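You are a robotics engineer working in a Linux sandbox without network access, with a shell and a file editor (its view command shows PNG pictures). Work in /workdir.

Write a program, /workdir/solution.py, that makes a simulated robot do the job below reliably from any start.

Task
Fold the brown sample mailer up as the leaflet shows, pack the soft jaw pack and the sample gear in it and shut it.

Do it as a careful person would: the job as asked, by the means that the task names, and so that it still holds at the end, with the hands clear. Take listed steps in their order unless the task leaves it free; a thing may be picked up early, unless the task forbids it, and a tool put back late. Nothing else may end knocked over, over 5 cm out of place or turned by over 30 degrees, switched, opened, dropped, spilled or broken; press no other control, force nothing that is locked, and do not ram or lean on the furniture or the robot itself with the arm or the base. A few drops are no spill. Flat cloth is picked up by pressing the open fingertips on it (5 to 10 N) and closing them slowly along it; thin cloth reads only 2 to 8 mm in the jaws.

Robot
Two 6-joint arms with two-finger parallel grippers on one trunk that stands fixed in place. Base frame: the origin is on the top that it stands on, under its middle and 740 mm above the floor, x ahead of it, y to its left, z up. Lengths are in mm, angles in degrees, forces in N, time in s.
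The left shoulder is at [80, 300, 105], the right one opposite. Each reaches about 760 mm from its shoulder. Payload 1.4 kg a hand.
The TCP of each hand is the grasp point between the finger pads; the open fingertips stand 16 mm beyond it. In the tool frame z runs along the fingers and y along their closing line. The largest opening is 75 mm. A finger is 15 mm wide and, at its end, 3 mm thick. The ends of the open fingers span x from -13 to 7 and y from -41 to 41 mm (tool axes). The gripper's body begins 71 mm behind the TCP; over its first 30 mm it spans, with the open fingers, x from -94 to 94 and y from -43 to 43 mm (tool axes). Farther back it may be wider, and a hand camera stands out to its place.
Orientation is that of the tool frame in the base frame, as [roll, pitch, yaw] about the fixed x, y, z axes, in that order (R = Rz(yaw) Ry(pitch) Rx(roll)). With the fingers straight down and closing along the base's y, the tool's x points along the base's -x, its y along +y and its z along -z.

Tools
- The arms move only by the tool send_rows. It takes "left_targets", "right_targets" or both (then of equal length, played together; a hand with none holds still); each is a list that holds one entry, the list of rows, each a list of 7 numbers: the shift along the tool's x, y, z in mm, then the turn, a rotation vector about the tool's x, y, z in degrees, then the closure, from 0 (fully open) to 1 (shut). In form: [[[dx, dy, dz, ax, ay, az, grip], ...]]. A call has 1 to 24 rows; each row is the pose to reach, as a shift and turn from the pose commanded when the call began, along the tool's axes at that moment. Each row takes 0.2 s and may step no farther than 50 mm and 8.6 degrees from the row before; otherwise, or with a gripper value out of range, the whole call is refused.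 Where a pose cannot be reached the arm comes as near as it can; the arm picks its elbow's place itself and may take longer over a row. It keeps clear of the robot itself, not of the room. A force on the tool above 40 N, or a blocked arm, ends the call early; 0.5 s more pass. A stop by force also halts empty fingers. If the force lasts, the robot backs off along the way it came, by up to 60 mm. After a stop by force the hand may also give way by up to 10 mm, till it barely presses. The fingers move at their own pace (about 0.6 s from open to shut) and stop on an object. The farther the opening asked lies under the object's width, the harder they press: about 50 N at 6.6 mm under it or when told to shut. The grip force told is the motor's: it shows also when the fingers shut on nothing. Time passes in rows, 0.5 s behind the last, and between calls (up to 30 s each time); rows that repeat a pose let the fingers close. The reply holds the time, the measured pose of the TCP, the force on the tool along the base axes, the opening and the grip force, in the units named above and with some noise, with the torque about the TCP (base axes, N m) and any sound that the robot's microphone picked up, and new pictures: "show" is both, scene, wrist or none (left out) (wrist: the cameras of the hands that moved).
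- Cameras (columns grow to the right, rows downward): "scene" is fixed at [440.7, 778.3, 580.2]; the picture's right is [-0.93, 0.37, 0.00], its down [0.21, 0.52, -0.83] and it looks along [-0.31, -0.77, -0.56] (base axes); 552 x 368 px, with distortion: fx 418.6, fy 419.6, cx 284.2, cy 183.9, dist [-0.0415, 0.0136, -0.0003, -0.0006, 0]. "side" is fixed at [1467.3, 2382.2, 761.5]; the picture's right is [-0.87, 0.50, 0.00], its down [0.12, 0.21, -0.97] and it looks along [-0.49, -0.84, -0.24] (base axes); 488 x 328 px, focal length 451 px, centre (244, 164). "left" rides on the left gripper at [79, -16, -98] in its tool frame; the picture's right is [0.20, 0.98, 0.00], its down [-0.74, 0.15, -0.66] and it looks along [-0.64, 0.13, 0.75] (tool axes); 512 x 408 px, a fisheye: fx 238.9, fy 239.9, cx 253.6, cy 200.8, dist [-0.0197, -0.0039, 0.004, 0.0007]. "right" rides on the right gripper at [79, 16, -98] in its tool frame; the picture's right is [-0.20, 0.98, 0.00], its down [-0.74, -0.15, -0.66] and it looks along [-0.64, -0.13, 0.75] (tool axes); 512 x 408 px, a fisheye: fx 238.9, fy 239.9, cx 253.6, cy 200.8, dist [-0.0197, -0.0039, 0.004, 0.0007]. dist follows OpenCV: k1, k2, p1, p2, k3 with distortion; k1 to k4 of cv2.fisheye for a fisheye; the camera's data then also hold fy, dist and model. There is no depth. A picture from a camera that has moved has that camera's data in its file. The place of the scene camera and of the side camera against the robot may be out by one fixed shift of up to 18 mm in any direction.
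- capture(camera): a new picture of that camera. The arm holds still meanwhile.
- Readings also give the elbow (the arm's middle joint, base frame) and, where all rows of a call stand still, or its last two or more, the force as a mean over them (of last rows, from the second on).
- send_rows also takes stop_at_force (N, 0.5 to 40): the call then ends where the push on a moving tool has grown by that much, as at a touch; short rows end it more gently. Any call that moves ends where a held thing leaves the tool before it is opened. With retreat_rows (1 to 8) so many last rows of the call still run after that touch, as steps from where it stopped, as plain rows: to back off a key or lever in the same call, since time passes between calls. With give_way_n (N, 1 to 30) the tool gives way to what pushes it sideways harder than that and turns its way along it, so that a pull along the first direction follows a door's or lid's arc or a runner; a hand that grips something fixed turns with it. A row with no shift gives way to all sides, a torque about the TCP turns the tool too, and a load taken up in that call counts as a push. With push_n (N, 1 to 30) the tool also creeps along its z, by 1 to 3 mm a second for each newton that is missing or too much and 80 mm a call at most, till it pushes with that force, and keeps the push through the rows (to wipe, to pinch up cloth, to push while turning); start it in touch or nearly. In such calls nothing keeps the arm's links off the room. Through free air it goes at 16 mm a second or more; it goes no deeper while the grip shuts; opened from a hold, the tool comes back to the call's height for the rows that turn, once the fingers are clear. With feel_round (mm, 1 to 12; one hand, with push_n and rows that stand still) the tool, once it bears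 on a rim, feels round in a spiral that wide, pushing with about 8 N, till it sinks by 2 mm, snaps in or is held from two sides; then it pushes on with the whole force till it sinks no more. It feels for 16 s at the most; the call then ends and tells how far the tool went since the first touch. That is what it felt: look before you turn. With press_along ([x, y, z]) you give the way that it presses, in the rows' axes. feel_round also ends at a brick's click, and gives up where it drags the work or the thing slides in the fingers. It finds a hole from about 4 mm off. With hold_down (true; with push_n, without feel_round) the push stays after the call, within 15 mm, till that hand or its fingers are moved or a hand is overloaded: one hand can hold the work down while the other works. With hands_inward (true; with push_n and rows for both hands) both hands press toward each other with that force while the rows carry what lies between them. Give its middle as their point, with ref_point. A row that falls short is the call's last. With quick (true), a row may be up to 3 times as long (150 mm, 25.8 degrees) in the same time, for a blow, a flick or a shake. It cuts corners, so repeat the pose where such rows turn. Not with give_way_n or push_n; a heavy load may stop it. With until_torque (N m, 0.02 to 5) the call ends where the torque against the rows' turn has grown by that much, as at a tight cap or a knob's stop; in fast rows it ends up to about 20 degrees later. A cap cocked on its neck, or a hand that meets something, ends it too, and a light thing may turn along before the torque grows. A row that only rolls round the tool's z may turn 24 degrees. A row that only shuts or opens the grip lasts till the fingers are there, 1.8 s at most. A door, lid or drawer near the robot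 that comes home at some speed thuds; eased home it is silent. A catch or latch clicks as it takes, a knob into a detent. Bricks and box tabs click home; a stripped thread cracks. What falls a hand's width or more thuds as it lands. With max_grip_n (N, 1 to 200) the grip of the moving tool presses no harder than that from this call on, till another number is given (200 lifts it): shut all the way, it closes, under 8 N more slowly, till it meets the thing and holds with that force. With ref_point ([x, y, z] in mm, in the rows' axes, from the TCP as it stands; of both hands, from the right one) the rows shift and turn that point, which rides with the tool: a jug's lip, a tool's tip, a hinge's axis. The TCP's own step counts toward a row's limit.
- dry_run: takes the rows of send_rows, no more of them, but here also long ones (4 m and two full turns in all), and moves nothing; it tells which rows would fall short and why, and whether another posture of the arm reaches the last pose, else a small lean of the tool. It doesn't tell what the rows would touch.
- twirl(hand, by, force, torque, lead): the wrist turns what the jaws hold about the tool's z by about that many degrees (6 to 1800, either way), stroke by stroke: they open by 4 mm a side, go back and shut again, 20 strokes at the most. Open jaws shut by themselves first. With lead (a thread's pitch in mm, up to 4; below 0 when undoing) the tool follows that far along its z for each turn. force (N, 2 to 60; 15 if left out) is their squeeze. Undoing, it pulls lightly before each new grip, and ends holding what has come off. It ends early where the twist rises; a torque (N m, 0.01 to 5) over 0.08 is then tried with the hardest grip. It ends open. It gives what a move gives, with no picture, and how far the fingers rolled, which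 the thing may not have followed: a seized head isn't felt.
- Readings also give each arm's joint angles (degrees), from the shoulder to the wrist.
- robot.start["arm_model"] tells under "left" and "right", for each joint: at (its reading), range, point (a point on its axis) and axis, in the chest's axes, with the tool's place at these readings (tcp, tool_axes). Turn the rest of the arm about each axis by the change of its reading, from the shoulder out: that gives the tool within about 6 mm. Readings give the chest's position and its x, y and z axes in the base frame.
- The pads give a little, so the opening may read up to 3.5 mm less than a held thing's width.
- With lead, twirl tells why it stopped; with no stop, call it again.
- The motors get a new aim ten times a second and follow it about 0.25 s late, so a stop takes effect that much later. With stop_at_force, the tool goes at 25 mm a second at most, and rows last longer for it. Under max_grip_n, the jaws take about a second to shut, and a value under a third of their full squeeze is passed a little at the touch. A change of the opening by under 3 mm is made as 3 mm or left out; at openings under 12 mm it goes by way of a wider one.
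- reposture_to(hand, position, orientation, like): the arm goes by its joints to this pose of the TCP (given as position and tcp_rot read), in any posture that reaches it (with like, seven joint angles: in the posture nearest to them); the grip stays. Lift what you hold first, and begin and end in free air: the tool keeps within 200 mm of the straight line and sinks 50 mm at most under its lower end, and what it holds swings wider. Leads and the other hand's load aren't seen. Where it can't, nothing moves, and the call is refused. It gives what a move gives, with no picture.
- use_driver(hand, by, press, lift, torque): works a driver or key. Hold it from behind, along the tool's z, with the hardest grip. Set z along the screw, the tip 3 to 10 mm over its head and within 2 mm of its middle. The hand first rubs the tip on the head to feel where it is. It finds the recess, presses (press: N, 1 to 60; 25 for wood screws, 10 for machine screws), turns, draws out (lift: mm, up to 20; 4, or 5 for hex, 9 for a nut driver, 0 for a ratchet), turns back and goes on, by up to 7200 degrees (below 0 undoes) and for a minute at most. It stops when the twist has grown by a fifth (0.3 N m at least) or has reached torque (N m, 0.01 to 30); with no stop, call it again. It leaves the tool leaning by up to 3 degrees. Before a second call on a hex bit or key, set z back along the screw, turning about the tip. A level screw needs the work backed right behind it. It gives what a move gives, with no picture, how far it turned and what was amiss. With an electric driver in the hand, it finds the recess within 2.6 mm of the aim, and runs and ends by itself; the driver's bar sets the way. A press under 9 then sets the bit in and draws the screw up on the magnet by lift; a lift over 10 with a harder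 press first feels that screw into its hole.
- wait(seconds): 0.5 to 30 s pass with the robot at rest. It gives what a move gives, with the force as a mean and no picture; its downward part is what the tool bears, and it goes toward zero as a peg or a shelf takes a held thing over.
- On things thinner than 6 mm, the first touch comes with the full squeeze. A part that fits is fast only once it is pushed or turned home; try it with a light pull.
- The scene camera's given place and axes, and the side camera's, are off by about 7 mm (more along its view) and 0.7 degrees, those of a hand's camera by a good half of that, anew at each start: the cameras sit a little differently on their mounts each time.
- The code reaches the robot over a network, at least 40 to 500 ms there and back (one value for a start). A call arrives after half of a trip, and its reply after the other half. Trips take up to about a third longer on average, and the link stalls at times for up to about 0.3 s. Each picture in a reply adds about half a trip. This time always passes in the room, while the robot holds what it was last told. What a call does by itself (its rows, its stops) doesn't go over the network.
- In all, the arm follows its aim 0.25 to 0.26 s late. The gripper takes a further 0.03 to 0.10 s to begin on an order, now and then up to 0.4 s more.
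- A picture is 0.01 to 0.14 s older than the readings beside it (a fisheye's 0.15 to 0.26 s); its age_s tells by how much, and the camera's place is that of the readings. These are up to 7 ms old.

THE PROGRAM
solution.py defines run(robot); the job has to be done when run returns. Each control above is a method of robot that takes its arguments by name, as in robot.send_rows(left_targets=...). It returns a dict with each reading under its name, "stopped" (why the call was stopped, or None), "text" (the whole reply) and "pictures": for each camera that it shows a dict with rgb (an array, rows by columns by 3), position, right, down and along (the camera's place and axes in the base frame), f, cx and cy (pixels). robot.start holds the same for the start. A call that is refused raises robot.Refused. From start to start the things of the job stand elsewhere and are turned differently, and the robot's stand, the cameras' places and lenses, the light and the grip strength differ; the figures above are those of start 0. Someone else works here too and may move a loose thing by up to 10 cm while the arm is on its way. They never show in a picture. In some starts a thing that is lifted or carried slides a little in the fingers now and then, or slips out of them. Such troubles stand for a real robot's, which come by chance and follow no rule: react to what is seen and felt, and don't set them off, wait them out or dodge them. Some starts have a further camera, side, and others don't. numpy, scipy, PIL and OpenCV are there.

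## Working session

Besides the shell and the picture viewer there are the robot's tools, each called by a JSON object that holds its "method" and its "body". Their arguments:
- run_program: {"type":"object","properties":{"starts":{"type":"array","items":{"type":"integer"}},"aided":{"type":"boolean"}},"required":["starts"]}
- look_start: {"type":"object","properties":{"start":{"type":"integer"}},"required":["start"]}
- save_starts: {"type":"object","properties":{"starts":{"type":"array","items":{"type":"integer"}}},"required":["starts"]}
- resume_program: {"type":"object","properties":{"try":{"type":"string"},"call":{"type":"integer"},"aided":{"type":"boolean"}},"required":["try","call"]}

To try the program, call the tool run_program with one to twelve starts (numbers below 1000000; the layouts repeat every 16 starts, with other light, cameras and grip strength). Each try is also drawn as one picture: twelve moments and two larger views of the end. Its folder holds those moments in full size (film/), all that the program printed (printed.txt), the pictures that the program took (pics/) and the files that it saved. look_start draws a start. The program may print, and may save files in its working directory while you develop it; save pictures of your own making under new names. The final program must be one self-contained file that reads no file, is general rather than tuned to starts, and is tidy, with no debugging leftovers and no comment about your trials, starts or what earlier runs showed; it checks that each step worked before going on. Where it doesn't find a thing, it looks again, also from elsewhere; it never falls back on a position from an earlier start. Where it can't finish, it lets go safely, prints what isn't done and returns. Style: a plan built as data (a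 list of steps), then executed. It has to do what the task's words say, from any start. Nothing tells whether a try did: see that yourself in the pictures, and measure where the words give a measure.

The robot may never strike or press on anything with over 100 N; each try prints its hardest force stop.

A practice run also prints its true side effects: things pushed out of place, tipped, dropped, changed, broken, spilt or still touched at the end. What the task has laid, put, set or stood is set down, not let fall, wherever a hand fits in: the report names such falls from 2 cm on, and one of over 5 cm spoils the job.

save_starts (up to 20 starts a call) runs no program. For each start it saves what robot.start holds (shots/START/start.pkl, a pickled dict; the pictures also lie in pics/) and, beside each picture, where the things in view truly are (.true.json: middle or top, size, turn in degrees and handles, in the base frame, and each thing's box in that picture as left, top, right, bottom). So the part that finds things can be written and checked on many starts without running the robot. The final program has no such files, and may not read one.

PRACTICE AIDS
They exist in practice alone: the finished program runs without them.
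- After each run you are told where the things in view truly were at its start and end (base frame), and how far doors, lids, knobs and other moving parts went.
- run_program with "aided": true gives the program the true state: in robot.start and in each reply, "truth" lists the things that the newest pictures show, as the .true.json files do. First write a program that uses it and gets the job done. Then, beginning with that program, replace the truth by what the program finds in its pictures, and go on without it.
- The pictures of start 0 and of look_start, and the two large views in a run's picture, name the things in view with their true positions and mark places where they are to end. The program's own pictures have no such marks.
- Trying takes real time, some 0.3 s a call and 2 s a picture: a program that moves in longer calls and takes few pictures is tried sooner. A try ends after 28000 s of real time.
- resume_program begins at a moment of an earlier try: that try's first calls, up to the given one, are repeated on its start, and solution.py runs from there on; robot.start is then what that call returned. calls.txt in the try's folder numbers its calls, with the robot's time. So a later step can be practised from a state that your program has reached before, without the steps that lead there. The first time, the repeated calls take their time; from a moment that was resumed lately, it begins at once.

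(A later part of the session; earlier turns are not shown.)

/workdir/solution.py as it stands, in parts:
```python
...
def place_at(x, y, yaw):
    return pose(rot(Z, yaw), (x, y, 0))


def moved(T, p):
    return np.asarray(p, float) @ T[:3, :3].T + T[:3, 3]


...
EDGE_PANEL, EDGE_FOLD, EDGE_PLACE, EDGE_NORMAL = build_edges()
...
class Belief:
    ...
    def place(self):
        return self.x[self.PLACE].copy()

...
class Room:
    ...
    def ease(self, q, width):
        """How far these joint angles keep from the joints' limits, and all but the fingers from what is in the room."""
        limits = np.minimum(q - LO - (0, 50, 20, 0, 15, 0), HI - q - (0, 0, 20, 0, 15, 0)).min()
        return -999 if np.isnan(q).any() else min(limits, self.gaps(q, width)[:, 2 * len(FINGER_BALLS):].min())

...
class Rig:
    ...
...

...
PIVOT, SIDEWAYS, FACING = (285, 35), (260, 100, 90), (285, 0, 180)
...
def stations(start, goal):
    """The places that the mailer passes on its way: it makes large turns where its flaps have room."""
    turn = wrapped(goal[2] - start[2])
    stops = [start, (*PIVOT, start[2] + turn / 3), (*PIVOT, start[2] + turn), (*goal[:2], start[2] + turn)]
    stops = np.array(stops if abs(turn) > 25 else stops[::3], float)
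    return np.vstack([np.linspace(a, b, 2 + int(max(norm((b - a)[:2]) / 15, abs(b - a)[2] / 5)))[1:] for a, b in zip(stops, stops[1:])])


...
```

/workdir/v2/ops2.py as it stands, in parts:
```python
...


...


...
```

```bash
        aim = touch({"back": angle}, "back", (np.interp(angle, [47, 90], [-111, -106]), y), (-90, 0, lean), 0 if bearing else None)
        return pressing(aim, spoke(-66) * np.interp(angle, [130, top], [0, 25 + 3 * rig.attempt]) * bearing)

    def poke(x, z, slope):
        return Aim(hand((x, y, z), -90, 0, 90 - slope), 0)

    rig.travel("left", raised(holder, 70))
    first = max(rest - 8, 47)
    approach(rig, "right", poke(-300, 50, 45) if rest < 45 else shifted(push(first, False), (-60, 0, 20)))
    hold(rig, "left", holder, 16)
    for name, angle, doubt in [("back", 87, 6), ("lid", -24, 7), ("tuck", 5, 7), ("left back ear", -35, 9), ("right back ear", -35, 9)]:
        rig.belief.expect(name, angle, doubt)
    if rest < 45:
        rig.move({"right": [poke(*p) for p in [(-296, 8, 36), (-288, 3, 36), (-268, 3, 36), (-258, 35, 25), (-238, 70, 16)]]}, 12)
        rig.move({"right": [poke(-190, 70, 14), poke(-150, 58, 13), poke(-115, 46, 13)]}, 15)
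    else:
        rig.move({"right": [push(first, False)]}, 15)
    rig.move({"right": [push(a) for a in (*np.linspace(first, 130, 9), top)]}, 10)
    rig.wait(5)
    rig.spy("right", "squashed")  #D
    back = [push(a, False) for a in np.linspace(top, 72, 6)]
    rig.move({"right": back + [shifted(back[-1], (-60, 0, 20)), poke(-220, 120, 60), poke(-280, 140, 60)]}, 20)
    let_go(rig, "left", 70)
    rig.belief.shake(3, 2)
    park(rig, "right", "left")
    return fold_angle(rig, "back", "left", "right") > 82


def fold_ear(rig, g, wall):
    s, name, top = worker(g), side_part(g, wall + " ear"), 135
    upright, rest = rig.belief.angles()[wall], rig.belief.angles()[name]
    start, end = {"front": ((88, 312, -5, -24), (78, 312, 41, -36)), "back": ((-92, 153, -9, 48), (-80, 153, 30, 28))}[wall]

    def push(angle, gap=0):
        x, *turn = np.add(start, np.subtract(end, start) * max(angle, 0) / top)
        angles = {wall: upright + np.interp(angle, [0, 45, 90, top], [0, 7, 3, -4]) * (not gap), f"left {wall} ear": angle}
        return mirrored(touch(angles, f"left {wall} ear", (x, 138), turn, None if gap else rest, gap), g)

    behind, free = push(rest, 13), push(65, 6)
    rig.travel(s, raised(backed(behind, 30), 55))
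    rig.belief.expect(name, 81, 6)
    rig.move({s: [behind]})
    rig.move({s: [push(a) for a in np.linspace(rest, top, 11)]}, 12)
    rig.wait(4)
    rig.move({s: [push(110, 0.1), push(85, 0.1), free, raised(backed(free, 30), 45)]})
    rig.belief.shake(2, 1)
    rig.belief.loosen([wall], 4)
    rig.look(s)


def fold_ears(rig, g):
    """The far hand holds the base while the hand on side g bends both ears in."""
    s, holder = worker(-g), mirrored(Aim(hand((6, -29, 3), 90, 33, 5), 0), g)
    walls = [wall for wall in ("back", "front") if fold_angle(rig, side_part(g, wall + " ear")) < 65]
    park(rig, worker(g))
    approach(rig, s, shifted(holder, (10, -50 * g, 110)))
    hold(rig, s, holder, 16)
    for wall in walls:
        fold_ear(rig, g, wall)
    let_go(rig, s, 40)
    rig.move({s: [shifted(holder, (10, -50 * g, 110))]})
    return all(fold_angle(rig, side_part(g, wall + " ear"), s) > 65 for wall in walls)


def hold_front(rig, g, lean):
    """The hand that isn't on side g takes the front wall and presses it down; gives the aim that sets it upright."""
    s = worker(-g)

    def grasp(wall, width=0, down=0):
        aim = Aim(pose(rot(Y, 90 - wall), (57, -55, 1.5)) @ hand((0, 0, 34), 90, 35), width)
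        return mirrored(pressing(aim, -down * Z, (57, -45, 0)), g)

    approach(rig, s, backed(grasp(fold_angle(rig, "front"), 30), 60), max_grip_n=40)
    rest = rig.belief.angles()["front"]
    rig.move({s: [grasp(rest, 30)] + [grasp(rest)] * 4 + [grasp(lean), grasp(lean, 0, 12)]})
    feel_card(rig, s, "the front wall")
    rig.belief.expect("front", lean, 3)
    rig.belief.shake(3, 1)
    return grasp(91, 0, 12)


def right_back(rig, g):
    """Takes the back ear on side g, and sets the back wall upright by it."""
    s = worker(g)

    def grasp(wall=None, width=0, down=0):
        angles = rig.belief.angles()
        T = pose(rot(Y, (wall or angles["back"]) - 90), (-57, 95, 1.5)) @ pose(rot(Z, -angles[side_part(g, "back ear")])) @ hand((0, 30, 38), 270, 45)
        return mirrored(pressing(Aim(T, width), -down * Z), g)

    approach(rig, s, raised(grasp(width=30), 60), max_grip_n=30)
    rig.move({s: [grasp(width=30)]})
    rig.move({s: [grasp()] * 4 + [grasp(88, 0, 2), grasp(92, 0, 6), grasp(92, 0, 6), grasp(93, 0, 1)]}, 6)
    rig.spy(s, "back held")  #D
    rig.belief.expect("back", 87, 3)
    release(rig, s)


# Rolling a side in: the leading fingertip's y and z, the hand's lean, the opening, and the force along y and z.
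ROLL = np.array([(242, 5, 52, 0, 0, 0), (210, 3, 52, 0, 0, 0), (190, 50, 55, 0, 0, 0.3), (150, 86, 55, 45, -0.2, 0), (112, 96, 55, 58, -0.4, -0.2),
                 (85, 95, 52, 60, -0.5, -0.4), (62, 86, 43, 60, -0.4, -0.9), (50, 55, 17, 56, -0.2, -1.5), (72, 30, 0, 30, -0.6, -1.5), (90, 26, 0, 10, -1, -1)])


def row_at(table, u):
    return [np.interp(u, range(len(table)), column) for column in table.T]


def roll_side(rig, g):
    """Lifts the outer wall, rolls the inner wall over the ears, and squeezes and presses the two until the tabs click."""
    s, first = worker(g), rig.belief.angles()[side_part(-g, "outer")] < 80

    def roll(u):
        y, z, lean, width, *force = row_at(ROLL, u)
        T = pose(rot(X, -lean), (np.interp(u, [1, 4, 9], [15, 29, 18]), y, z)) @ hand((0, 0, 0), 180, np.interp(u, [1, 4, 9], [0, 12, 35]))
        return mirrored(pressing(Aim(T @ pose(p=(0, -width / 2, 0)), width), (0, *force)), g)

    park(rig, s)
    upright = hold_front(rig, g, 82 if first else 87)
    if fold_angle(rig, "back") < 85:
        right_back(rig, g)
    approach(rig, s, raised(roll(0), 50), max_grip_n=15)
    for part in ("outer", "top", "inner"):
        rig.belief.expect(side_part(g, part), 50, 20)
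    rig.move({s: [roll(0)]})
    rig.move({s: [roll(u) for u in np.linspace(0, 5, 21)[1:]]}, 12)
    rig.move({OTHER[s]: [upright]}, 6)
    rig.spy(s, "roll5")  #D
    rig.move({s: [roll(u) for u in np.linspace(5, 9, 17)[1:]]}, 12)
    rig.spy(s, "roll9")  #D
    shut, clicks = Aim(roll(9).T, 0), rig.clicks
    for deeper in (0, 2, 4, 6, 6):
        rig.move({s: [shut] * 5}, max_grip_n=50)
        rig.move({s: [shut] * 3 + [pressing(shifted(shut, (-4, 0, -6 - deeper)), -9 * Z)] * 3}, max_grip_n=8)
        rig.spy(s, "pushed")  #D
        if rig.clicks > clicks:
            break
    release(rig, s, 60)
    if rig.clicks > clicks:
        for name, angle in [(side_part(g, part), a) for part, a in [("outer", 90), ("top", 81), ("inner", 99), ("front ear", 90), ("back ear", 90)]]:
            rig.belief.expect(name, angle, 1.5)
        for name in ("front", "back"):
            rig.belief.expect(name, 89, 2)
        hold(rig, s, mirrored(Aim(hand((5, 92, 65), 270, 25), 0), g), 16)
        let_go(rig, s)
    release(rig, OTHER[s])
    rig.belief.shake(4, 2)
    rig.belief.loosen([side_part(-g, wall + " ear") for wall in ("front", "back") if first], 4)
    park(rig, s)
    return rig.clicks > clicks and rig.look(s)
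E
cat > v2/ops2.py <<'E'
# ---------------------------------------------------------------- Steps: the things to pack

SEARCH = [((290, 330, 125), 75, 5, 15), ((230, 200, 110), 60, 0, 0), ((380, 350, 110), 90, 0, 10), ((250, 400, 110), 50, 5, 10), ((280, 150, 130), 85, 15, 10)]


def find(rig, thing):
    """Seeks a thing on the table, first on the side where it was last seen; gives the picture that shows it."""
    sides = sorted(SIDES, key=lambda s: -SIGN[s] * rig.things.get(thing, (0, 1 if thing is PACK else -1))[1])
    for watch in SEARCH:
        for s in sides:
            park(rig, OTHER[s])
            go_watch(rig, s, *watch)
            view = rig.picture(s)
            merit, place = find_thing(view, thing, (230, 220 * SIGN[s]), 260)
            if merit > 0.78:
                rig.things[thing] = place
                return view
    raise Trouble(f"the {thing.name} is not to be found")


def over(rig, place, z, lean, width):
    return rig.on_table(hand((*place[:2], z), place[2], lean), width)


def grips(rig, thing, lean):
    """The ways to take a thing where it lies: how easy each is, the hand, and the hand's place and yaw."""
    x, y, yaw = rig.things[thing]
    ways = [(s, np.array([x, y, wrapped(yaw + turn)])) for s in SIDES for turn in thing.turns]
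    return [(min(rig.ease(s, [over(rig, at, z, lean, 75) for z in (6, 80)], card=True), finger_room(rig, thing, at)), s, at) for s, at in ways]


def finger_room(rig, thing, at):
    """A rating of the room for the open fingertips beside a thing: it is low if they come down on flat card."""
    tips = moved(inv(rig.belief.mailer()) @ place_at(*at), [(0, 40, 0), (0, -40, 0)])
    return 99 if not thing.turns[2:] else 18 - max(depth_inside(PANELS[name][3], tips[:, :2]).max() for name in NAMES) * (not rig.belief.angles()["front"] > 45)


def take(rig, thing, s, at, lean):
    """Looks at the thing from above, and takes it; gives the hand's place and yaw."""
    park(rig, OTHER[s])
    for _ in range(4):
        rig.travel(s, over(rig, at, 70, lean, 75), max_grip_n=25)
        merit, place = find_thing(rig.picture(s), thing, at, 130)
        if merit < 0.7:
            break
        before, rig.things[thing] = at, place
        at = np.r_[place[:2], at[2] + (wrapped(2 * (place[2] - at[2])) / 2 if thing is PACK else 0)]
        if norm(at - before) < 20:
            rig.move({s: [over(rig, at, 35, lean, 75)]}, 15)
            merit, place = find_thing(rig.picture(s), thing, at, 40)
            if merit < 0.6 or norm(place[:2] - at[:2]) > 10:
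                continue
            rig.note(f"{thing.name[-4:]} {merit:.2f} {place[:2] - at[:2]}")  #D
            at[:2] = (at[:2] + place[:2]) / 2
            rig.move({s: [over(rig, at, 6, lean, 75)] + [over(rig, at, 6, lean, 0)] * 6}, 12)
            rig.held[s] = thing
            convey(rig, s, [over(rig, at, 13, lean, 0)], 7)
            del rig.things[thing]
            return at
    raise Trouble(f"the {thing.name} is not where it was")


def convey(rig, s, aims, mm):
    rig.move({s: aims}, mm)
    if abs(rig.opening(s) + 1 - rig.held[s].size[1]) > 6:
        raise Trouble(f"the {rig.held.pop(s).name} is not in the fingers")


def glide(rig, a, b, z, lean):
    return [over(rig, place, z, lean, 0) for place in np.linspace(a, b, 8)]


def put_down(rig, s, aim):
    """Sets what is held down with a light press, and draws the opened fingers away."""
    free = aim._replace(width=rig.held[s].size[1] + 12)
    convey(rig, s, [aim, pressing(aim, -3 * Z), pressing(aim, -3 * Z)], 6)
    del rig.held[s]
    rig.move({s: [raised(free, 1)] * 3 + [backed(free, 30), raised(free, 100)]}, 15)


def swept(rig, points):
    """How near the blank comes to each point while it is turned round."""
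    places = np.vstack([rig.belief.place(), stations(rig.belief.place(), SIDEWAYS)])
    flaps = ["left inner", "right inner", "left outer", "right outer"]
    tracks = [(places, NAMES)] * (rig.belief.angles()["back"] < 45) + [(np.vstack([FACING, stations(SIDEWAYS, FACING)]), flaps)]
    card = np.vstack([moved(place_at(*p), np.pad(rod((*a, 0), (*b, 0), 10)[:, :2], ((0, 0), (0, 1))))[:, :2] for track, names in tracks for name in names
                      for a, b in zip(PANELS[name][3], PANELS[name][3][1:]) for p in track[::2]])
    return cKDTree(card).query(points)[0]


def footprint(thing, place):
    return moved(place_at(*place), [(x * k, y * k, 0) for x, y in thing.outline for k in (0.35, 1)])[:, :2]


def set_aside(rig, thing, view):
    """Moves a thing to a bare spot beside the mailer's way, from where it is easy to pack."""
    ways = grips(rig, thing, 0)
    g = np.sign(rig.things[thing][1])
    spots = np.array([(x, g * y) for x in range(230, 311, 10) for y in range(300, 391, 10)], float)
    cost = (200 * litter(view, spots, 46, footprint(thing, rig.things[thing])) + np.maximum(thing.size[0] / 2 + 40 - swept(rig, spots), 0)
            + norm(spots - (275, 320 * g), axis=1) / 12)
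    goal = np.r_[spots[cost.argmin()], 0]
    _, s, at = max((way for way in ways if SIGN[way[1]] == g), key=lambda way: min(way[0], 20) - abs(way[2][2]) / 100)
    at = take(rig, thing, s, at, 0)
    goal[2] = 0 if thing is PACK else np.clip(at[2], -70, 70)
    rig.note(f"aside {goal}")  #D
    convey(rig, s, glide(rig, at, goal, 13, 0), 18)
    put_down(rig, s, over(rig, goal, 6, 0, 0))
    rig.things[thing] = goal


def clear_away(rig, thing):
    """Sees to it that a thing lies out of the way of the turning blank and of the hands."""
    for _ in range(3):
        view = find(rig, thing)
        if swept(rig, footprint(thing, rig.things[thing])).min() > 32:
            return True
        set_aside(rig, thing, view)
    return False


def packed(rig, thing):
    """Looks into the box: whether the thing lies on its bottom."""
    for s, y in [(s, y) for s in sorted(SIDES, key=lambda s: norm(rig.tips(s)[:2, 3])) for y in (30 * -SIGN[s],)]:
        park(rig, OTHER[s])
        rig.travel(s, Aim(hand((-5, y, 110), 180, 22), 75))
        view = rig.picture(s)
        rig.study(view)
        merit, place = find_thing(view, thing, rig.belief.place(), 100, CARD)
        rig.note(f"inside {merit:.2f}")  #D
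        if merit > 0.45 and (abs(moved(inv(rig.belief.mailer()), (*place[:2], 0))[:2]) < (45, 75)).all():
            rig.inside[thing] = moved(inv(rig.belief.mailer()), (*place[:2], 0))[1]
            return True
    return False


def pack(rig, thing):
    lean = 28
    if rig.attempt and packed(rig, thing):
        return True
    for _ in range(3):
        view = find(rig, thing)
        ease, s, at = max(grips(rig, thing, lean), key=lambda way: min(way[0], 14) - abs(way[2][2]) / 40 + SIGN[way[1]] * way[2][1] / 100)
        if ease > 7:
            break
        set_aside(rig, thing, view)
    x, y = (-3, 30) if thing is PACK else (-6, 32)
    y *= -np.sign(sum(rig.inside.values())) or -SIGN[s]

    def inside(z, shift=0):
        return Aim(hand((x + shift, y, z), 180, lean), 0)

    park(rig, OTHER[s])
    approach(rig, s, inside(115)._replace(width=75))
    at = take(rig, thing, s, at, lean)
    end = np.r_[moved(rig.belief.mailer(), (x, y, 0))[:2], wrapped(rig.belief.place()[2] + 180)]
    edge = np.array([end[0], np.sign(at[1]) * max(225, 0.6 * abs(at[1])), end[2]])
    convey(rig, s, glide(rig, at, edge, 13, lean) + [over(rig, edge, 88, lean, 0), inside(88)], 25)
    for shift in (0, 7, -7, 13, -13):
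        convey(rig, s, [inside(85, shift), inside(56, shift), inside(56, shift)], 12)
        rig.note(f"z{rig.tips(s)[2, 3]:.0f} w{rig.opening(s)}")  #D
        if rig.tips(s)[2, 3] < 61:
            convey(rig, s, [inside(18, shift)], 14)
            put_down(rig, s, inside(8, shift))
            return packed(rig, thing)
    raise Trouble(f"the {thing.name} does not go into the box")


# ---------------------------------------------------------------- Steps: the lid


def lid_frame(angle):
    """On the lid's crease, with z along the lid and x towards its inner side."""
    return pose(rot(Y, angle), (-57, 0, 63))


def hold_lid(rig, g):
    """The hand that isn't on side g takes the lid by its top and presses the box down through it."""
    s = worker(-g)

    def grasp(lid, width=0, down=0, ahead=0):
        F = lid_frame(lid)
        T = pose(rot(Y, -8), moved(F, (ahead, -50, 98))) @ hand((0, 0, 0), 90, 52)
        return mirrored(pressing(Aim(T, width), -down * F[:3, 2]), g)

    approach(rig, s, backed(grasp(fold_angle(rig, "lid"), 50, ahead=3), 70), max_grip_n=50)
    rest = rig.belief.angles()["lid"]
    rig.move({s: [grasp(rest, 50, ahead=3)] + [grasp(rest)] * 4 + [grasp(-10), grasp(-10, 0, 6)]})
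    feel_card(rig, s, "the lid")
    rig.belief.expect("lid", -10, 3)
    rig.belief.shake(2, 1)


def fold_wing(rig, g):
    """Bends a wing round until it lies almost flat on the lid, so that it springs back no farther than square."""
    s, F, name = worker(g), lid_frame(-10), side_part(g, "wing")

    def push(angle, width=70, bearing=True, radius=32):
        way = np.array([np.sin(np.radians(angle)), np.cos(np.radians(angle)), 0])
        p = (0, 87, 70) + radius * way
        aim = Aim(F @ hand(p, np.interp(angle, [45, 135], [250, 264]), 63) @ pose(p=(0, -width / 2, 0)), width)
        force = F[:3, :3] @ np.cross(way, Z) * np.interp(angle, [0, 135], [0.3, 3.3]) * bearing
        return mirrored(pressing(aim, force, moved(F, p)), g)

    rest = fold_angle(rig, name)
    park(rig, s)
    hold_lid(rig, g)
    behind, free = push(rest - 35, 50 if rest < 45 else 70, False, 44), push(80, 70, False)
    approach(rig, s, shifted(behind, (0, 70 * g, 20)), max_grip_n=50)
    rig.belief.expect(name, 90, 7)
    rig.move({s: [shifted(behind, (0, 40 * g, 0)), behind]})
    rig.move({s: [push(a) for a in np.linspace(rest - 10, 135, 9)] + [push(140, 45), push(148, 30, False)] + [push(155, 17 - 3 * rig.attempt, False)] * 2}, 10)
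    rig.wait(4)
    rig.spy(s, "wing held")  #D
    rig.move({s: [push(135, 45, False), push(110, 70, False), free, shifted(free, (0, 50 * g, 10))]}, 15)
    release(rig, OTHER[s], 50)
    rig.belief.expect("lid", -18, 6)
    rig.belief.shake(3, 2)
    return fold_angle(rig, name, s, OTHER[s]) > 85


def hold_side(rig, g):
    """The hand that isn't on side g presses on the top of its side wall."""
    s, holder = worker(-g), mirrored(Aim(hand((-10, -93.5, 65), 172, 10, -40), 0), g)
    park(rig, OTHER[s])
    approach(rig, s, backed(holder, 70))
    hold(rig, s, holder, 18)
    rig.note(f"holder {rig.tips(s)[:3, 3]}")  #D
    if rig.tips(s)[2, 3] < 54:
        raise Trouble(f"the {s} hand has slid off the side wall")


def bend_tuck(rig, g):
    s = worker(g)

    def grasp(lid, tuck, width=0, torque=0):
        F = lid_frame(lid) @ pose(rot(Y, tuck), (0, 0, 109.5))
        return mirrored(Aim(F @ hand((0, 12, 24), 270, 45), width, np.array([(0, 0, 0), (0, torque, 0)])), g)

    def around():
        return grasp(rig.belief.angles()["lid"] - 4, min(rig.belief.angles()["tuck"] + 18, 60), 50)

    fold_angle(rig, "tuck")
    hold_side(rig, g)
    approach(rig, s, shifted(around(), (0, 105 * g, 0)), max_grip_n=40)
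    rig.move({s: [around()] + [around()._replace(width=0)] * 4})
    feel_card(rig, s, "the tuck flap")
    rig.belief.expect("tuck", 60, 7)
    rig.belief.expect("lid", -20, 6)
    rig.move({s: [grasp(-25, 50, 0, 0.1), grasp(-30, 80, 0, 0.15), grasp(-32, 108, 0, 0.2)]})
    rig.wait(4)
    rig.spy(s, "bent")  #D
    rig.move({s: [grasp(-28, 85), grasp(-24, 65)]})
    release(rig, s, 40)
    let_go(rig, OTHER[s])
    rig.belief.shake(2, 1)
    return fold_angle(rig, "tuck", s, OTHER[s]) > 50


# Shutting: the angles of lid and tuck flap, how far up the lid the rear fingertip bears, the hand's tilt, the opening, and the push on each.
SHUT = np.array([(-20, 61, 92, -2, 70, 0, 0), (10, 61, 94, -8, 75, 0.8, 0), (44, 61, 94, -12, 75, 1.3, 0), (46, 61, 86, -9, 56, 1.4, 0),
                 (48, 88, 84, 10, 45, 0.6, 2.4), (52, 111, 84, 30, 36, 1.8, 4.1), (62, 111, 84, 39, 36.5, 2, 4.1), (69, 106, 84, 42, 38.5, 1.8, 3.5),
                 (74, 100, 86, 30, 60, 3, 0), (88, 90, 92, 5, 70, 4, 0), (90, 90, 92, 5, 70, 12, 0)])


def shut_lid(rig, g):
    """One finger lowers the lid while the other bends the tuck flap in, so that it passes inside the front wall."""
    s, rest = worker(g), fold_angle(rig, "lid")

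    def push(u, gap=0.0):
        lid, tuck, up, tilt, width, on_lid, on_tuck = row_at(SHUT, u)
        F = lid_frame(max(rest, lid) if u >= 1 else np.interp(u, [0, 1], [rest, max(rest, lid)]))
        p = moved(F, (-1.5 - gap, np.interp(u, [1, 2], [45, 5]), up))
        T = pose(rot(Y, tilt), p) @ hand((width / 2, 0, 3), 270, np.interp(u, [1, 2], [55, 35]))
        return mirrored(pressing(Aim(T, width), on_lid * spoke(-lid) + on_tuck * spoke(-lid - tuck)), g)

    hold_side(rig, g)
    approach(rig, s, shifted(push(0, 15), (0, 85 * g, 0)), max_grip_n=20)
    rig.belief.expect("lid", 70, 15)
    rig.move({s: [push(0, 15)]})
    rig.move({s: [push(u) for u in np.linspace(0, 5, 16)[1:]]}, 12)
    trim = push(5).T[:3, 3] - rig.tips(s)[:3, 3]
    rig.spy(s, "shut5")  #D
    rig.move({s: [shifted(push(u), trim) for u in np.linspace(5, 7, 7)[1:]]}, 12)  #D
    rig.spy(s, "shut7")  #D
    rig.move({s: [shifted(push(u), trim) for u in np.linspace(7, 10, 10)[1:]]}, 12)
    rig.wait(4)
    let_go(rig, s, 60)
    let_go(rig, OTHER[s])
    rig.belief.expect("lid", 88, 15)
    rig.belief.expect("tuck", 88, 3)
    rig.belief.shake(3, 2)
    park(rig, *SIDES)
    rig.wait(5)
    return fold_angle(rig, "lid", *SIDES) > 85
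E
cat > v2/plan.py <<'E'
# ---------------------------------------------------------------- The plan

# action gives whether it has worked. place: where the mailer has to lie for it.
Step = namedtuple("Step", "what action args place tries", defaults=[(), None, 4])

PLAN = [
    Step("find the mailer", find_mailer, tries=2),
    Step("make room on the side of the soft jaw pack", clear_away, (PACK,)),
    Step("make room on the side of the sample gear", clear_away, (GEAR,)),
    Step("lift the front wall", lift_front, tries=7),
    Step("stand the front wall up", raise_front),
    Step("lift the tuck flap", lift_tuck, (), SIDEWAYS, 7),
    Step("stand the back wall up", raise_back, (), SIDEWAYS),
    Step("lift the edge of the first side", lift_side, (-1,), FACING, 7),
    Step("lift the edge of the second side", lift_side, (1,), FACING, 7),
    Step("fold in the ears of the second side", fold_ears, (1,), FACING),
    Step("fold in the ears of the first side", fold_ears, (-1,), FACING),
    Step("roll in the first side", roll_side, (-1,), FACING),
    Step("roll in the second side", roll_side, (1,), FACING),
    Step("pack the soft jaw pack", pack, (PACK,), FACING, 6),
    Step("pack the sample gear", pack, (GEAR,), FACING, 6),
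    Step("fold in the first wing", fold_wing, (1,), FACING),
    Step("fold in the second wing", fold_wing, (-1,), FACING),
    Step("bend the tuck flap", bend_tuck, (1,), FACING),
    Step("shut the lid", shut_lid, (1,), FACING),
]


def free_hands(rig):
    """Sets down what is held, opens the fingers a little and draws them back."""
    for s in sorted(SIDES, key=lambda s: rig.load[s].any()):
        try:
            here = Aim(rig.tips(s), rig.width[s])
            if s in rig.held and rig.opening(s) > 30:
                beside = abs(here.T[:2, 3]) < (75, 115)
                put_down(rig, s, raised(here, 8 - here.T[2, 3]) if not beside.all() or here.T[2, 3] < 55 else shifted(here, (0, 0, 0)))
            elif norm(here.T[:3, 3] * (1, 1, 2)) < 330:
                free = here._replace(width=min(rig.opening(s) + 20, 75))
                rig.move({s: [here, free, free, backed(free, 50)]}, 12)
        except Trouble:
            pass
        rig.held.pop(s, None)


def carry_out(rig, step):
    """Tries a step until it has worked; after a trouble the hands let go and the mailer is sought again."""
    lost = False
    for rig.attempt in range(step.tries):
        try:
            if lost:
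                free_hands(rig)
                rig.belief.loosen(rig.belief.unsure(), 25)
                if step.action is not find_mailer:
                    locate(rig)
            lost = False
            if step.place:
                bring(rig, step.place)
            if step.action(rig, *step.args):
                return True
            print(f"  failed {rig.n}", rig.status())  #D
        except Trouble as trouble:
            print(f"Could not {step.what} yet: {trouble}.")
            print(f"  {rig.n}", rig.status())  #D
            lost = True
        rig.tries = getattr(rig, "tries", 0) + 1  #D
        if rig.attempt + 1 >= (4 if step.tries > 6 else 2) and os.path.exists("/workdir/impatient"): break  #D
    return False


def run(robot):
    rig = Rig(robot)
    for k, step in enumerate(PLAN):
        if k < getattr(rig, "next", 0): continue  #D
        rig.next, rig.tag = k, step.what; rig.mark(k)  #D
        if k and os.path.exists("/workdir/stop.txt") and k >= int(open("/workdir/stop.txt").read()): return  #D
        if not carry_out(rig, step):
            print("Not done: " + "; ".join(later.what for later in PLAN[k:]) + ".")
            free_hands(rig)
            return
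        print(f"{k}@{rig.n}", rig.status())  #D
    print("The mailer is folded, packed and shut.")
_run = run  #D
def run(robot):  #D
    try: _run(robot)  #D
    finally: Rig.save(None)  #D
E
python3 - <<'E'
s=open('/workdir/v2/rig.py').read()
s=s.replace('''        self.robot, self.last, self.clicks, self.things = robot, dict(robot.start), 0, {}
''','''        self.robot, self.last, self.clicks, self.attempt = robot, dict(robot.start), 0, 0
        self.things, self.held, self.inside = {}, {}, {}
''')
a=s.index('    def ease('); b=s.index('    def travel')
s=s[:a]+'''    def ease(self, s, aims, card=False):
        """How easily a hand reaches these aims; with card, the standing card counts too."""
        room = Room(s, [], self.belief.mailer(), self.belief.angles() if card else {})
        return room.ease(np.array([ik(s, self.tool(aim.T)) for aim in aims]), aims[0].width)

'''+s[b:]
s=s.replace("            if let_slip:\n","            if let_slip and not self.held:\n")
open('/workdir/v2/rig.py','w').write(s)
s=open('/workdir/v2/belief.py').read()
s=s.replace('''    def assume(''','''    def loosen(self, names, deg):
        """These folds may have changed."""
        for name in names:
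            i = self.ANGLES.start + FOLDS.index(name)
            self.P[i, i] = max(self.P[i, i], deg ** 2)

    def assume(''')
open('/workdir/v2/belief.py','w').write(s)
s=open('/workdir/v2/kin.py').read()
s=s.replace("from scipy.spatial.transform","from scipy.spatial import cKDTree\nfrom scipy.spatial.transform")
open('/workdir/v2/kin.py','w').write(s)
open('/workdir/v2/touch.py','w').write('''# ---------------------------------------------------------------- Bearing on flaps

CREASE = 1.05e-3 * np.pi / 180
FINGERS = np.array([(x, g * np.interp(h, [0, 16, 36, 56], [2.5, 6, 12, 21]), -h) for h in range(0, 52, 2) for g in (1, 0, -1)
                    for x in np.linspace(-5.5 - np.interp(h, [0, 16, 36, 56], [0, 13, 31, 58]), 5.5, 8)])


def touch(angles, name, point, turn, rest=None, gap=0.0):
    """The aim at which the shut fingers bear on a flap's outer face near a point of it; given its angle at rest, they press to hold it there."""
    _, hinge, way, outline = PANELS[name]
    F = folded(angles)[name]
    T = hand(moved(F, (*point, 0)), *turn)
    P = moved(inv(F) @ T, FINGERS)
    P = P[depth_inside(outline, P[:, :2]) > -0.5]
    deepest = P[P[:, 2].argmax()]
    aim = shifted(Aim(T, 0), -F[:3, 2] * (deepest[2] + gap))
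    if rest is None:
        return aim
    bend, lever = angles[name] - rest, (deepest - hinge) @ way / 1000
    torque = CREASE * norm(outline[0] - outline[-1]) * min(bend, 0.42 * bend + 7)
    return pressing(aim, F[:3, 2] * torque * lever / (lever ** 2 + 0.006 ** 2), moved(F, (*deepest[:2], 0)))
''')
s=open('/workdir/v2/dbg.py').read()
s=s.replace('''            self.things = {globals()[k]: v for k, v in self.things.items()}
''','''            self.things, self.inside = ({globals()[k]: v for k, v in d.items()} for d in (self.things, self.inside))
''').replace('''        state["things"] = {[k for k, g in globals().items() if g is t][0]: v for t, v in self.things.items()}
''','''        for key in ("things", "inside"): state[key] = {"PACK" if t is PACK else "GEAR": v for t, v in state[key].items()}
''').replace("time.time() - self.t0","time.time() - Rig.t0")
open('/workdir/v2/dbg.py','w').write(s)
E
cat > tools/mk2.sh <<'E'
#!/bin/bash
# usage: mk2.sh [final] -> solution.py from v2/
cd /workdir; : > solution.py
if [ "$1" = final ]; then L="kin cam model track things belief room rig touch ops ops2"; else L="kin cam model track things belief room rig touch dbg ops ops2"; fi
for f in $L; do cat v2/$f.py >> solution.py; printf '\n\n' >> solution.py; done; cat v2/plan.py >> solution.py
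[ "$1" = final ] && sed -i '/#D$/d' solution.py
python3 -m py_compile solution.py
E
cat > tools/mockhook.py <<'E'
def hook(G,m):
    R=G['Rig']; truth={t:np.array([*m.truth[t.name]['centre'][:2],m.truth[t.name]['yaw']]) for t in (G['PACK'],G['GEAR'])}
    G['find_thing']=lambda view,t,about,reach,floor=0:((0.95,truth[t].copy()) if abs(truth[t][:2]-about[:2]).max()<reach else (0,None))
    G['litter']=lambda v,s,*a:np.zeros(len(s)); G['feel_card']=lambda *a:None; R.spy=lambda *a:None; R.save=lambda *a:None
    G['convey']=lambda rig,s,aims,mm:rig.move({s:aims},mm)
    put=G['put_down']
    def put_down(rig,s,aim):
        T=rig.belief.mailer()@aim.T; truth[rig.held[s]]=np.r_[T[:2,3],0]; put(rig,s,aim)
    G['put_down']=put_down
    move,command=R.move,R.command; Q={}
    def cmd(self,s,q,load): Q.setdefault(s,[]).append(q); return command(self,s,q,load)
    def mv(self,paths,*a,**k):
        Q.clear(); w=dict(self.width); move(self,paths,*a,**k); f=sys._getframe(1); out={}
        if k.get('max_grip_n')==8: self.clicks+=1
        for s,q in Q.items():
            q=np.array(q); lim=np.minimum(q-G['LO'],G['HI']-q).min(0)
            if lim.min()<7: out[f'{s[0]}q{lim.argmin()+1}']=round(lim.min())
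            o=G['OTHER'][s]; balls=[p[0] for p in G['arm_balls'](o,[self.goal[o]],self.width[o])]
            balls+=[(x,y,0,t.size[1]/2) for t,(x,y,_) in self.things.items() if f.f_code.co_name not in('take','convey','<lambda>','put_down')]
            g=G['Room'](s,balls).gaps(q,self.width[s]); nf=2*len(G['FINGER_BALLS'])
            if g[:,nf:].min()<5: out[s[0]+'body']=(round(g[:,nf:].min()),int(g[:,nf:].min(0).argmin()))
        if out and not os.environ.get('NOMARGIN'): print(f'   {f.f_back.f_code.co_name}>{f.f_code.co_name}:{f.f_lineno} {out}')
    R.move,R.command=mv,cmd
    if not os.environ.get('LOUD'): G['print']=lambda *a,**k:print(*a) if a and str(a[0])[:3] in('Cou','Not','  f') else None
hook(G,m)
E
tools/mk2.sh && OMP_NUM_THREADS=1 LOUD=1 python3 tools/mock2.py 4 2>&1 | cut -c1-170 | tail -70
```

```text
   go_watch>travel:793 {'rq4': 6}
0@26 
Traceback (most recent call last):
  File "/workdir/tools/mock2.py", line 47, in <module>
    G['run'](m); print('mock',n,'done',m.n,'calls',round(m.t),'s; real',round(time.time()-t0))
    ~~~~~~~~^^^
  File "<string>", line 1776, in run
  File "<string>", line 1768, in run
  File "<string>", line 1750, in carry_out
  File "<string>", line 1511, in clear_away
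  File "<string>", line 1480, in swept
TypeError: can't multiply sequence by non-int of type 'numpy.bool'
```

```bash
cd /workdir; python3 - <<'E'
s=open('v2/ops2.py').read()
a=s.index('def swept'); b=s.index('def footprint')
s=s[:a]+'''def swept(rig, points):
    """How near the blank comes to each point while it is turned round."""
    places = np.vstack([rig.belief.place(), stations(rig.belief.place(), SIDEWAYS), stations(SIDEWAYS, FACING)])
    return cKDTree(np.vstack([moved(place_at(*place), EDGE_PLACE)[:, :2] for place in places])).query(points)[0]


'''+s[b:]
a=s.index('def finger_room'); b=s.index('def take(')
s=s[:a]+s[b:]
s=s.replace("(min(rig.ease(s, [over(rig, at, z, lean, 75) for z in (6, 80)], card=True), finger_room(rig, thing, at)), s, at)","(rig.ease(s, [over(rig, at, z, lean, 75) for z in (6, 70)], card=True), s, at)")
open('v2/ops2.py','w').write(s)
E
wc -l v2/*.py solution.py | tail -15; tools/mk2.sh && OMP_NUM_THREADS=1 LOUD=1 python3 tools/mock2.py 4 2>&1 | cut -c1-170 | tail -70
```

```text
    56 v2/cam.py
    93 v2/dbg.py
   112 v2/kin.py
    93 v2/model.py
   392 v2/ops.py
   285 v2/ops2.py
    40 v2/p1.py
    85 v2/plan.py
   195 v2/rig.py
    93 v2/room.py
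    52 v2/things.py
    21 v2/touch.py
   159 v2/track.py
  1777 solution.py
  3560 total
   go_watch>travel:793 {'rq4': 6}
0@26 
1@39 pack 0.95 [0. 0.] aside [280. 350.   0.]
2@53 gear 0.95 [0. 0.] aside [ 270. -320.    0.]
3@63 front=11 left -35.0 -1 w45.0 w45.0
   carry_out>raise_front:1228 {'lbody': (3, 27)}
   carry_out>raise_front:1231 {'lbody': (3, 27)}
4@73 front=78
   lift_tuck>pinch_up:1181 {'lq4': 6}
5@89 tuck=10 w42.5 w42.5
6@105 back=87 lid=-24 tuck=5 lbe=-35 rbe=-35
7@127 ri=10 w42.00000000000001 w42.00000000000001
8@137 li=10 w42.00000000000001 w42.00000000000001
   route fold_ears>fold_ear:1284 right 0.0s n=27 gap 62/5/5
9@157 lfe=81 lbe=81
   route fold_ears>fold_ear:1284 left 0.0s n=27 gap 62/5/5
10@177 rfe=81 rbe=81
   carry_out>roll_side:1368 {'lbody': (1, 14)}
   route roll_side>hold:1042 left 0.4s n=29 gap 7/7/23
11@196 front=89 ro=90 rt=81 ri=99 rfe=90 rbe=90
   carry_out>roll_side:1368 {'rbody': (-4, 4)}
   carry_out>roll_side:1369 {'rbody': (-7, 4)}
   route roll_side>hold:1042 right 0.4s n=29 gap 7/7/23
12@215 lo=90 lt=81 li=99 lfe=90 lbe=90
   route pack>approach:1036 left 0.7s n=43 gap 63/26/52
13@263 pack 0.95 [0. 0.] aside [270. 350.   0.] pack 0.95 [0. 0.] aside [270. 350.   0.] pack 0.95 [0. 0.] aside [270. 350.   0.] pack 0.95 [0. 0.] z52 w0.0 inside 0.95
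14@282 gear 0.95 [0. 0.] z52 w0.0 inside 0.95
   approach>travel:793 {'lq4': 6}
15@294 lid=-18 lw=90
   approach>travel:793 {'rq4': 7}
16@306 rw=90
Could not bend the tuck flap yet: the left hand has slid off the side wall.
  311 holder [  11.8 -135.     8.1]
Could not bend the tuck flap yet: the left hand has slid off the side wall.
  319 holder [  11.8 -135.     8.1]
Could not bend the tuck flap yet: the left hand has slid off the side wall.
  327 holder [  11.8 -135.     8.1]
Could not bend the tuck flap yet: the left hand has slid off the side wall.
  335 holder [  11.8 -135.     8.1]
Not done: bend the tuck flap; shut the lid.
mock 4 done 336 calls 669 s; real 9
```

```bash
cd /workdir && ls && wc -l v2/*.py && cat tools/mk2.sh
```

```text
__pycache__
pics
runs
shots
solution.py
src
src_v1
start0
tools
v2
  107 v2/belief.py
   56 v2/cam.py
   93 v2/dbg.py
  112 v2/kin.py
   93 v2/model.py
  392 v2/ops.py
  285 v2/ops2.py
   40 v2/p1.py
   85 v2/plan.py
  195 v2/rig.py
   93 v2/room.py
   52 v2/things.py
   21 v2/touch.py
  159 v2/track.py
 1783 total
#!/bin/bash
# usage: mk2.sh [final] -> solution.py from v2/
cd /workdir; : > solution.py
if [ "$1" = final ]; then L="kin cam model track things belief room rig touch ops ops2"; else L="kin cam model track things belief room rig touch dbg ops ops2"; fi
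for f in $L; do cat v2/$f.py >> solution.py; printf '\n\n' >> solution.py; done; cat v2/plan.py >> solution.py
[ "$1" = final ] && sed -i '/#D$/d' solution.py
python3 -m py_compile solution.py
```

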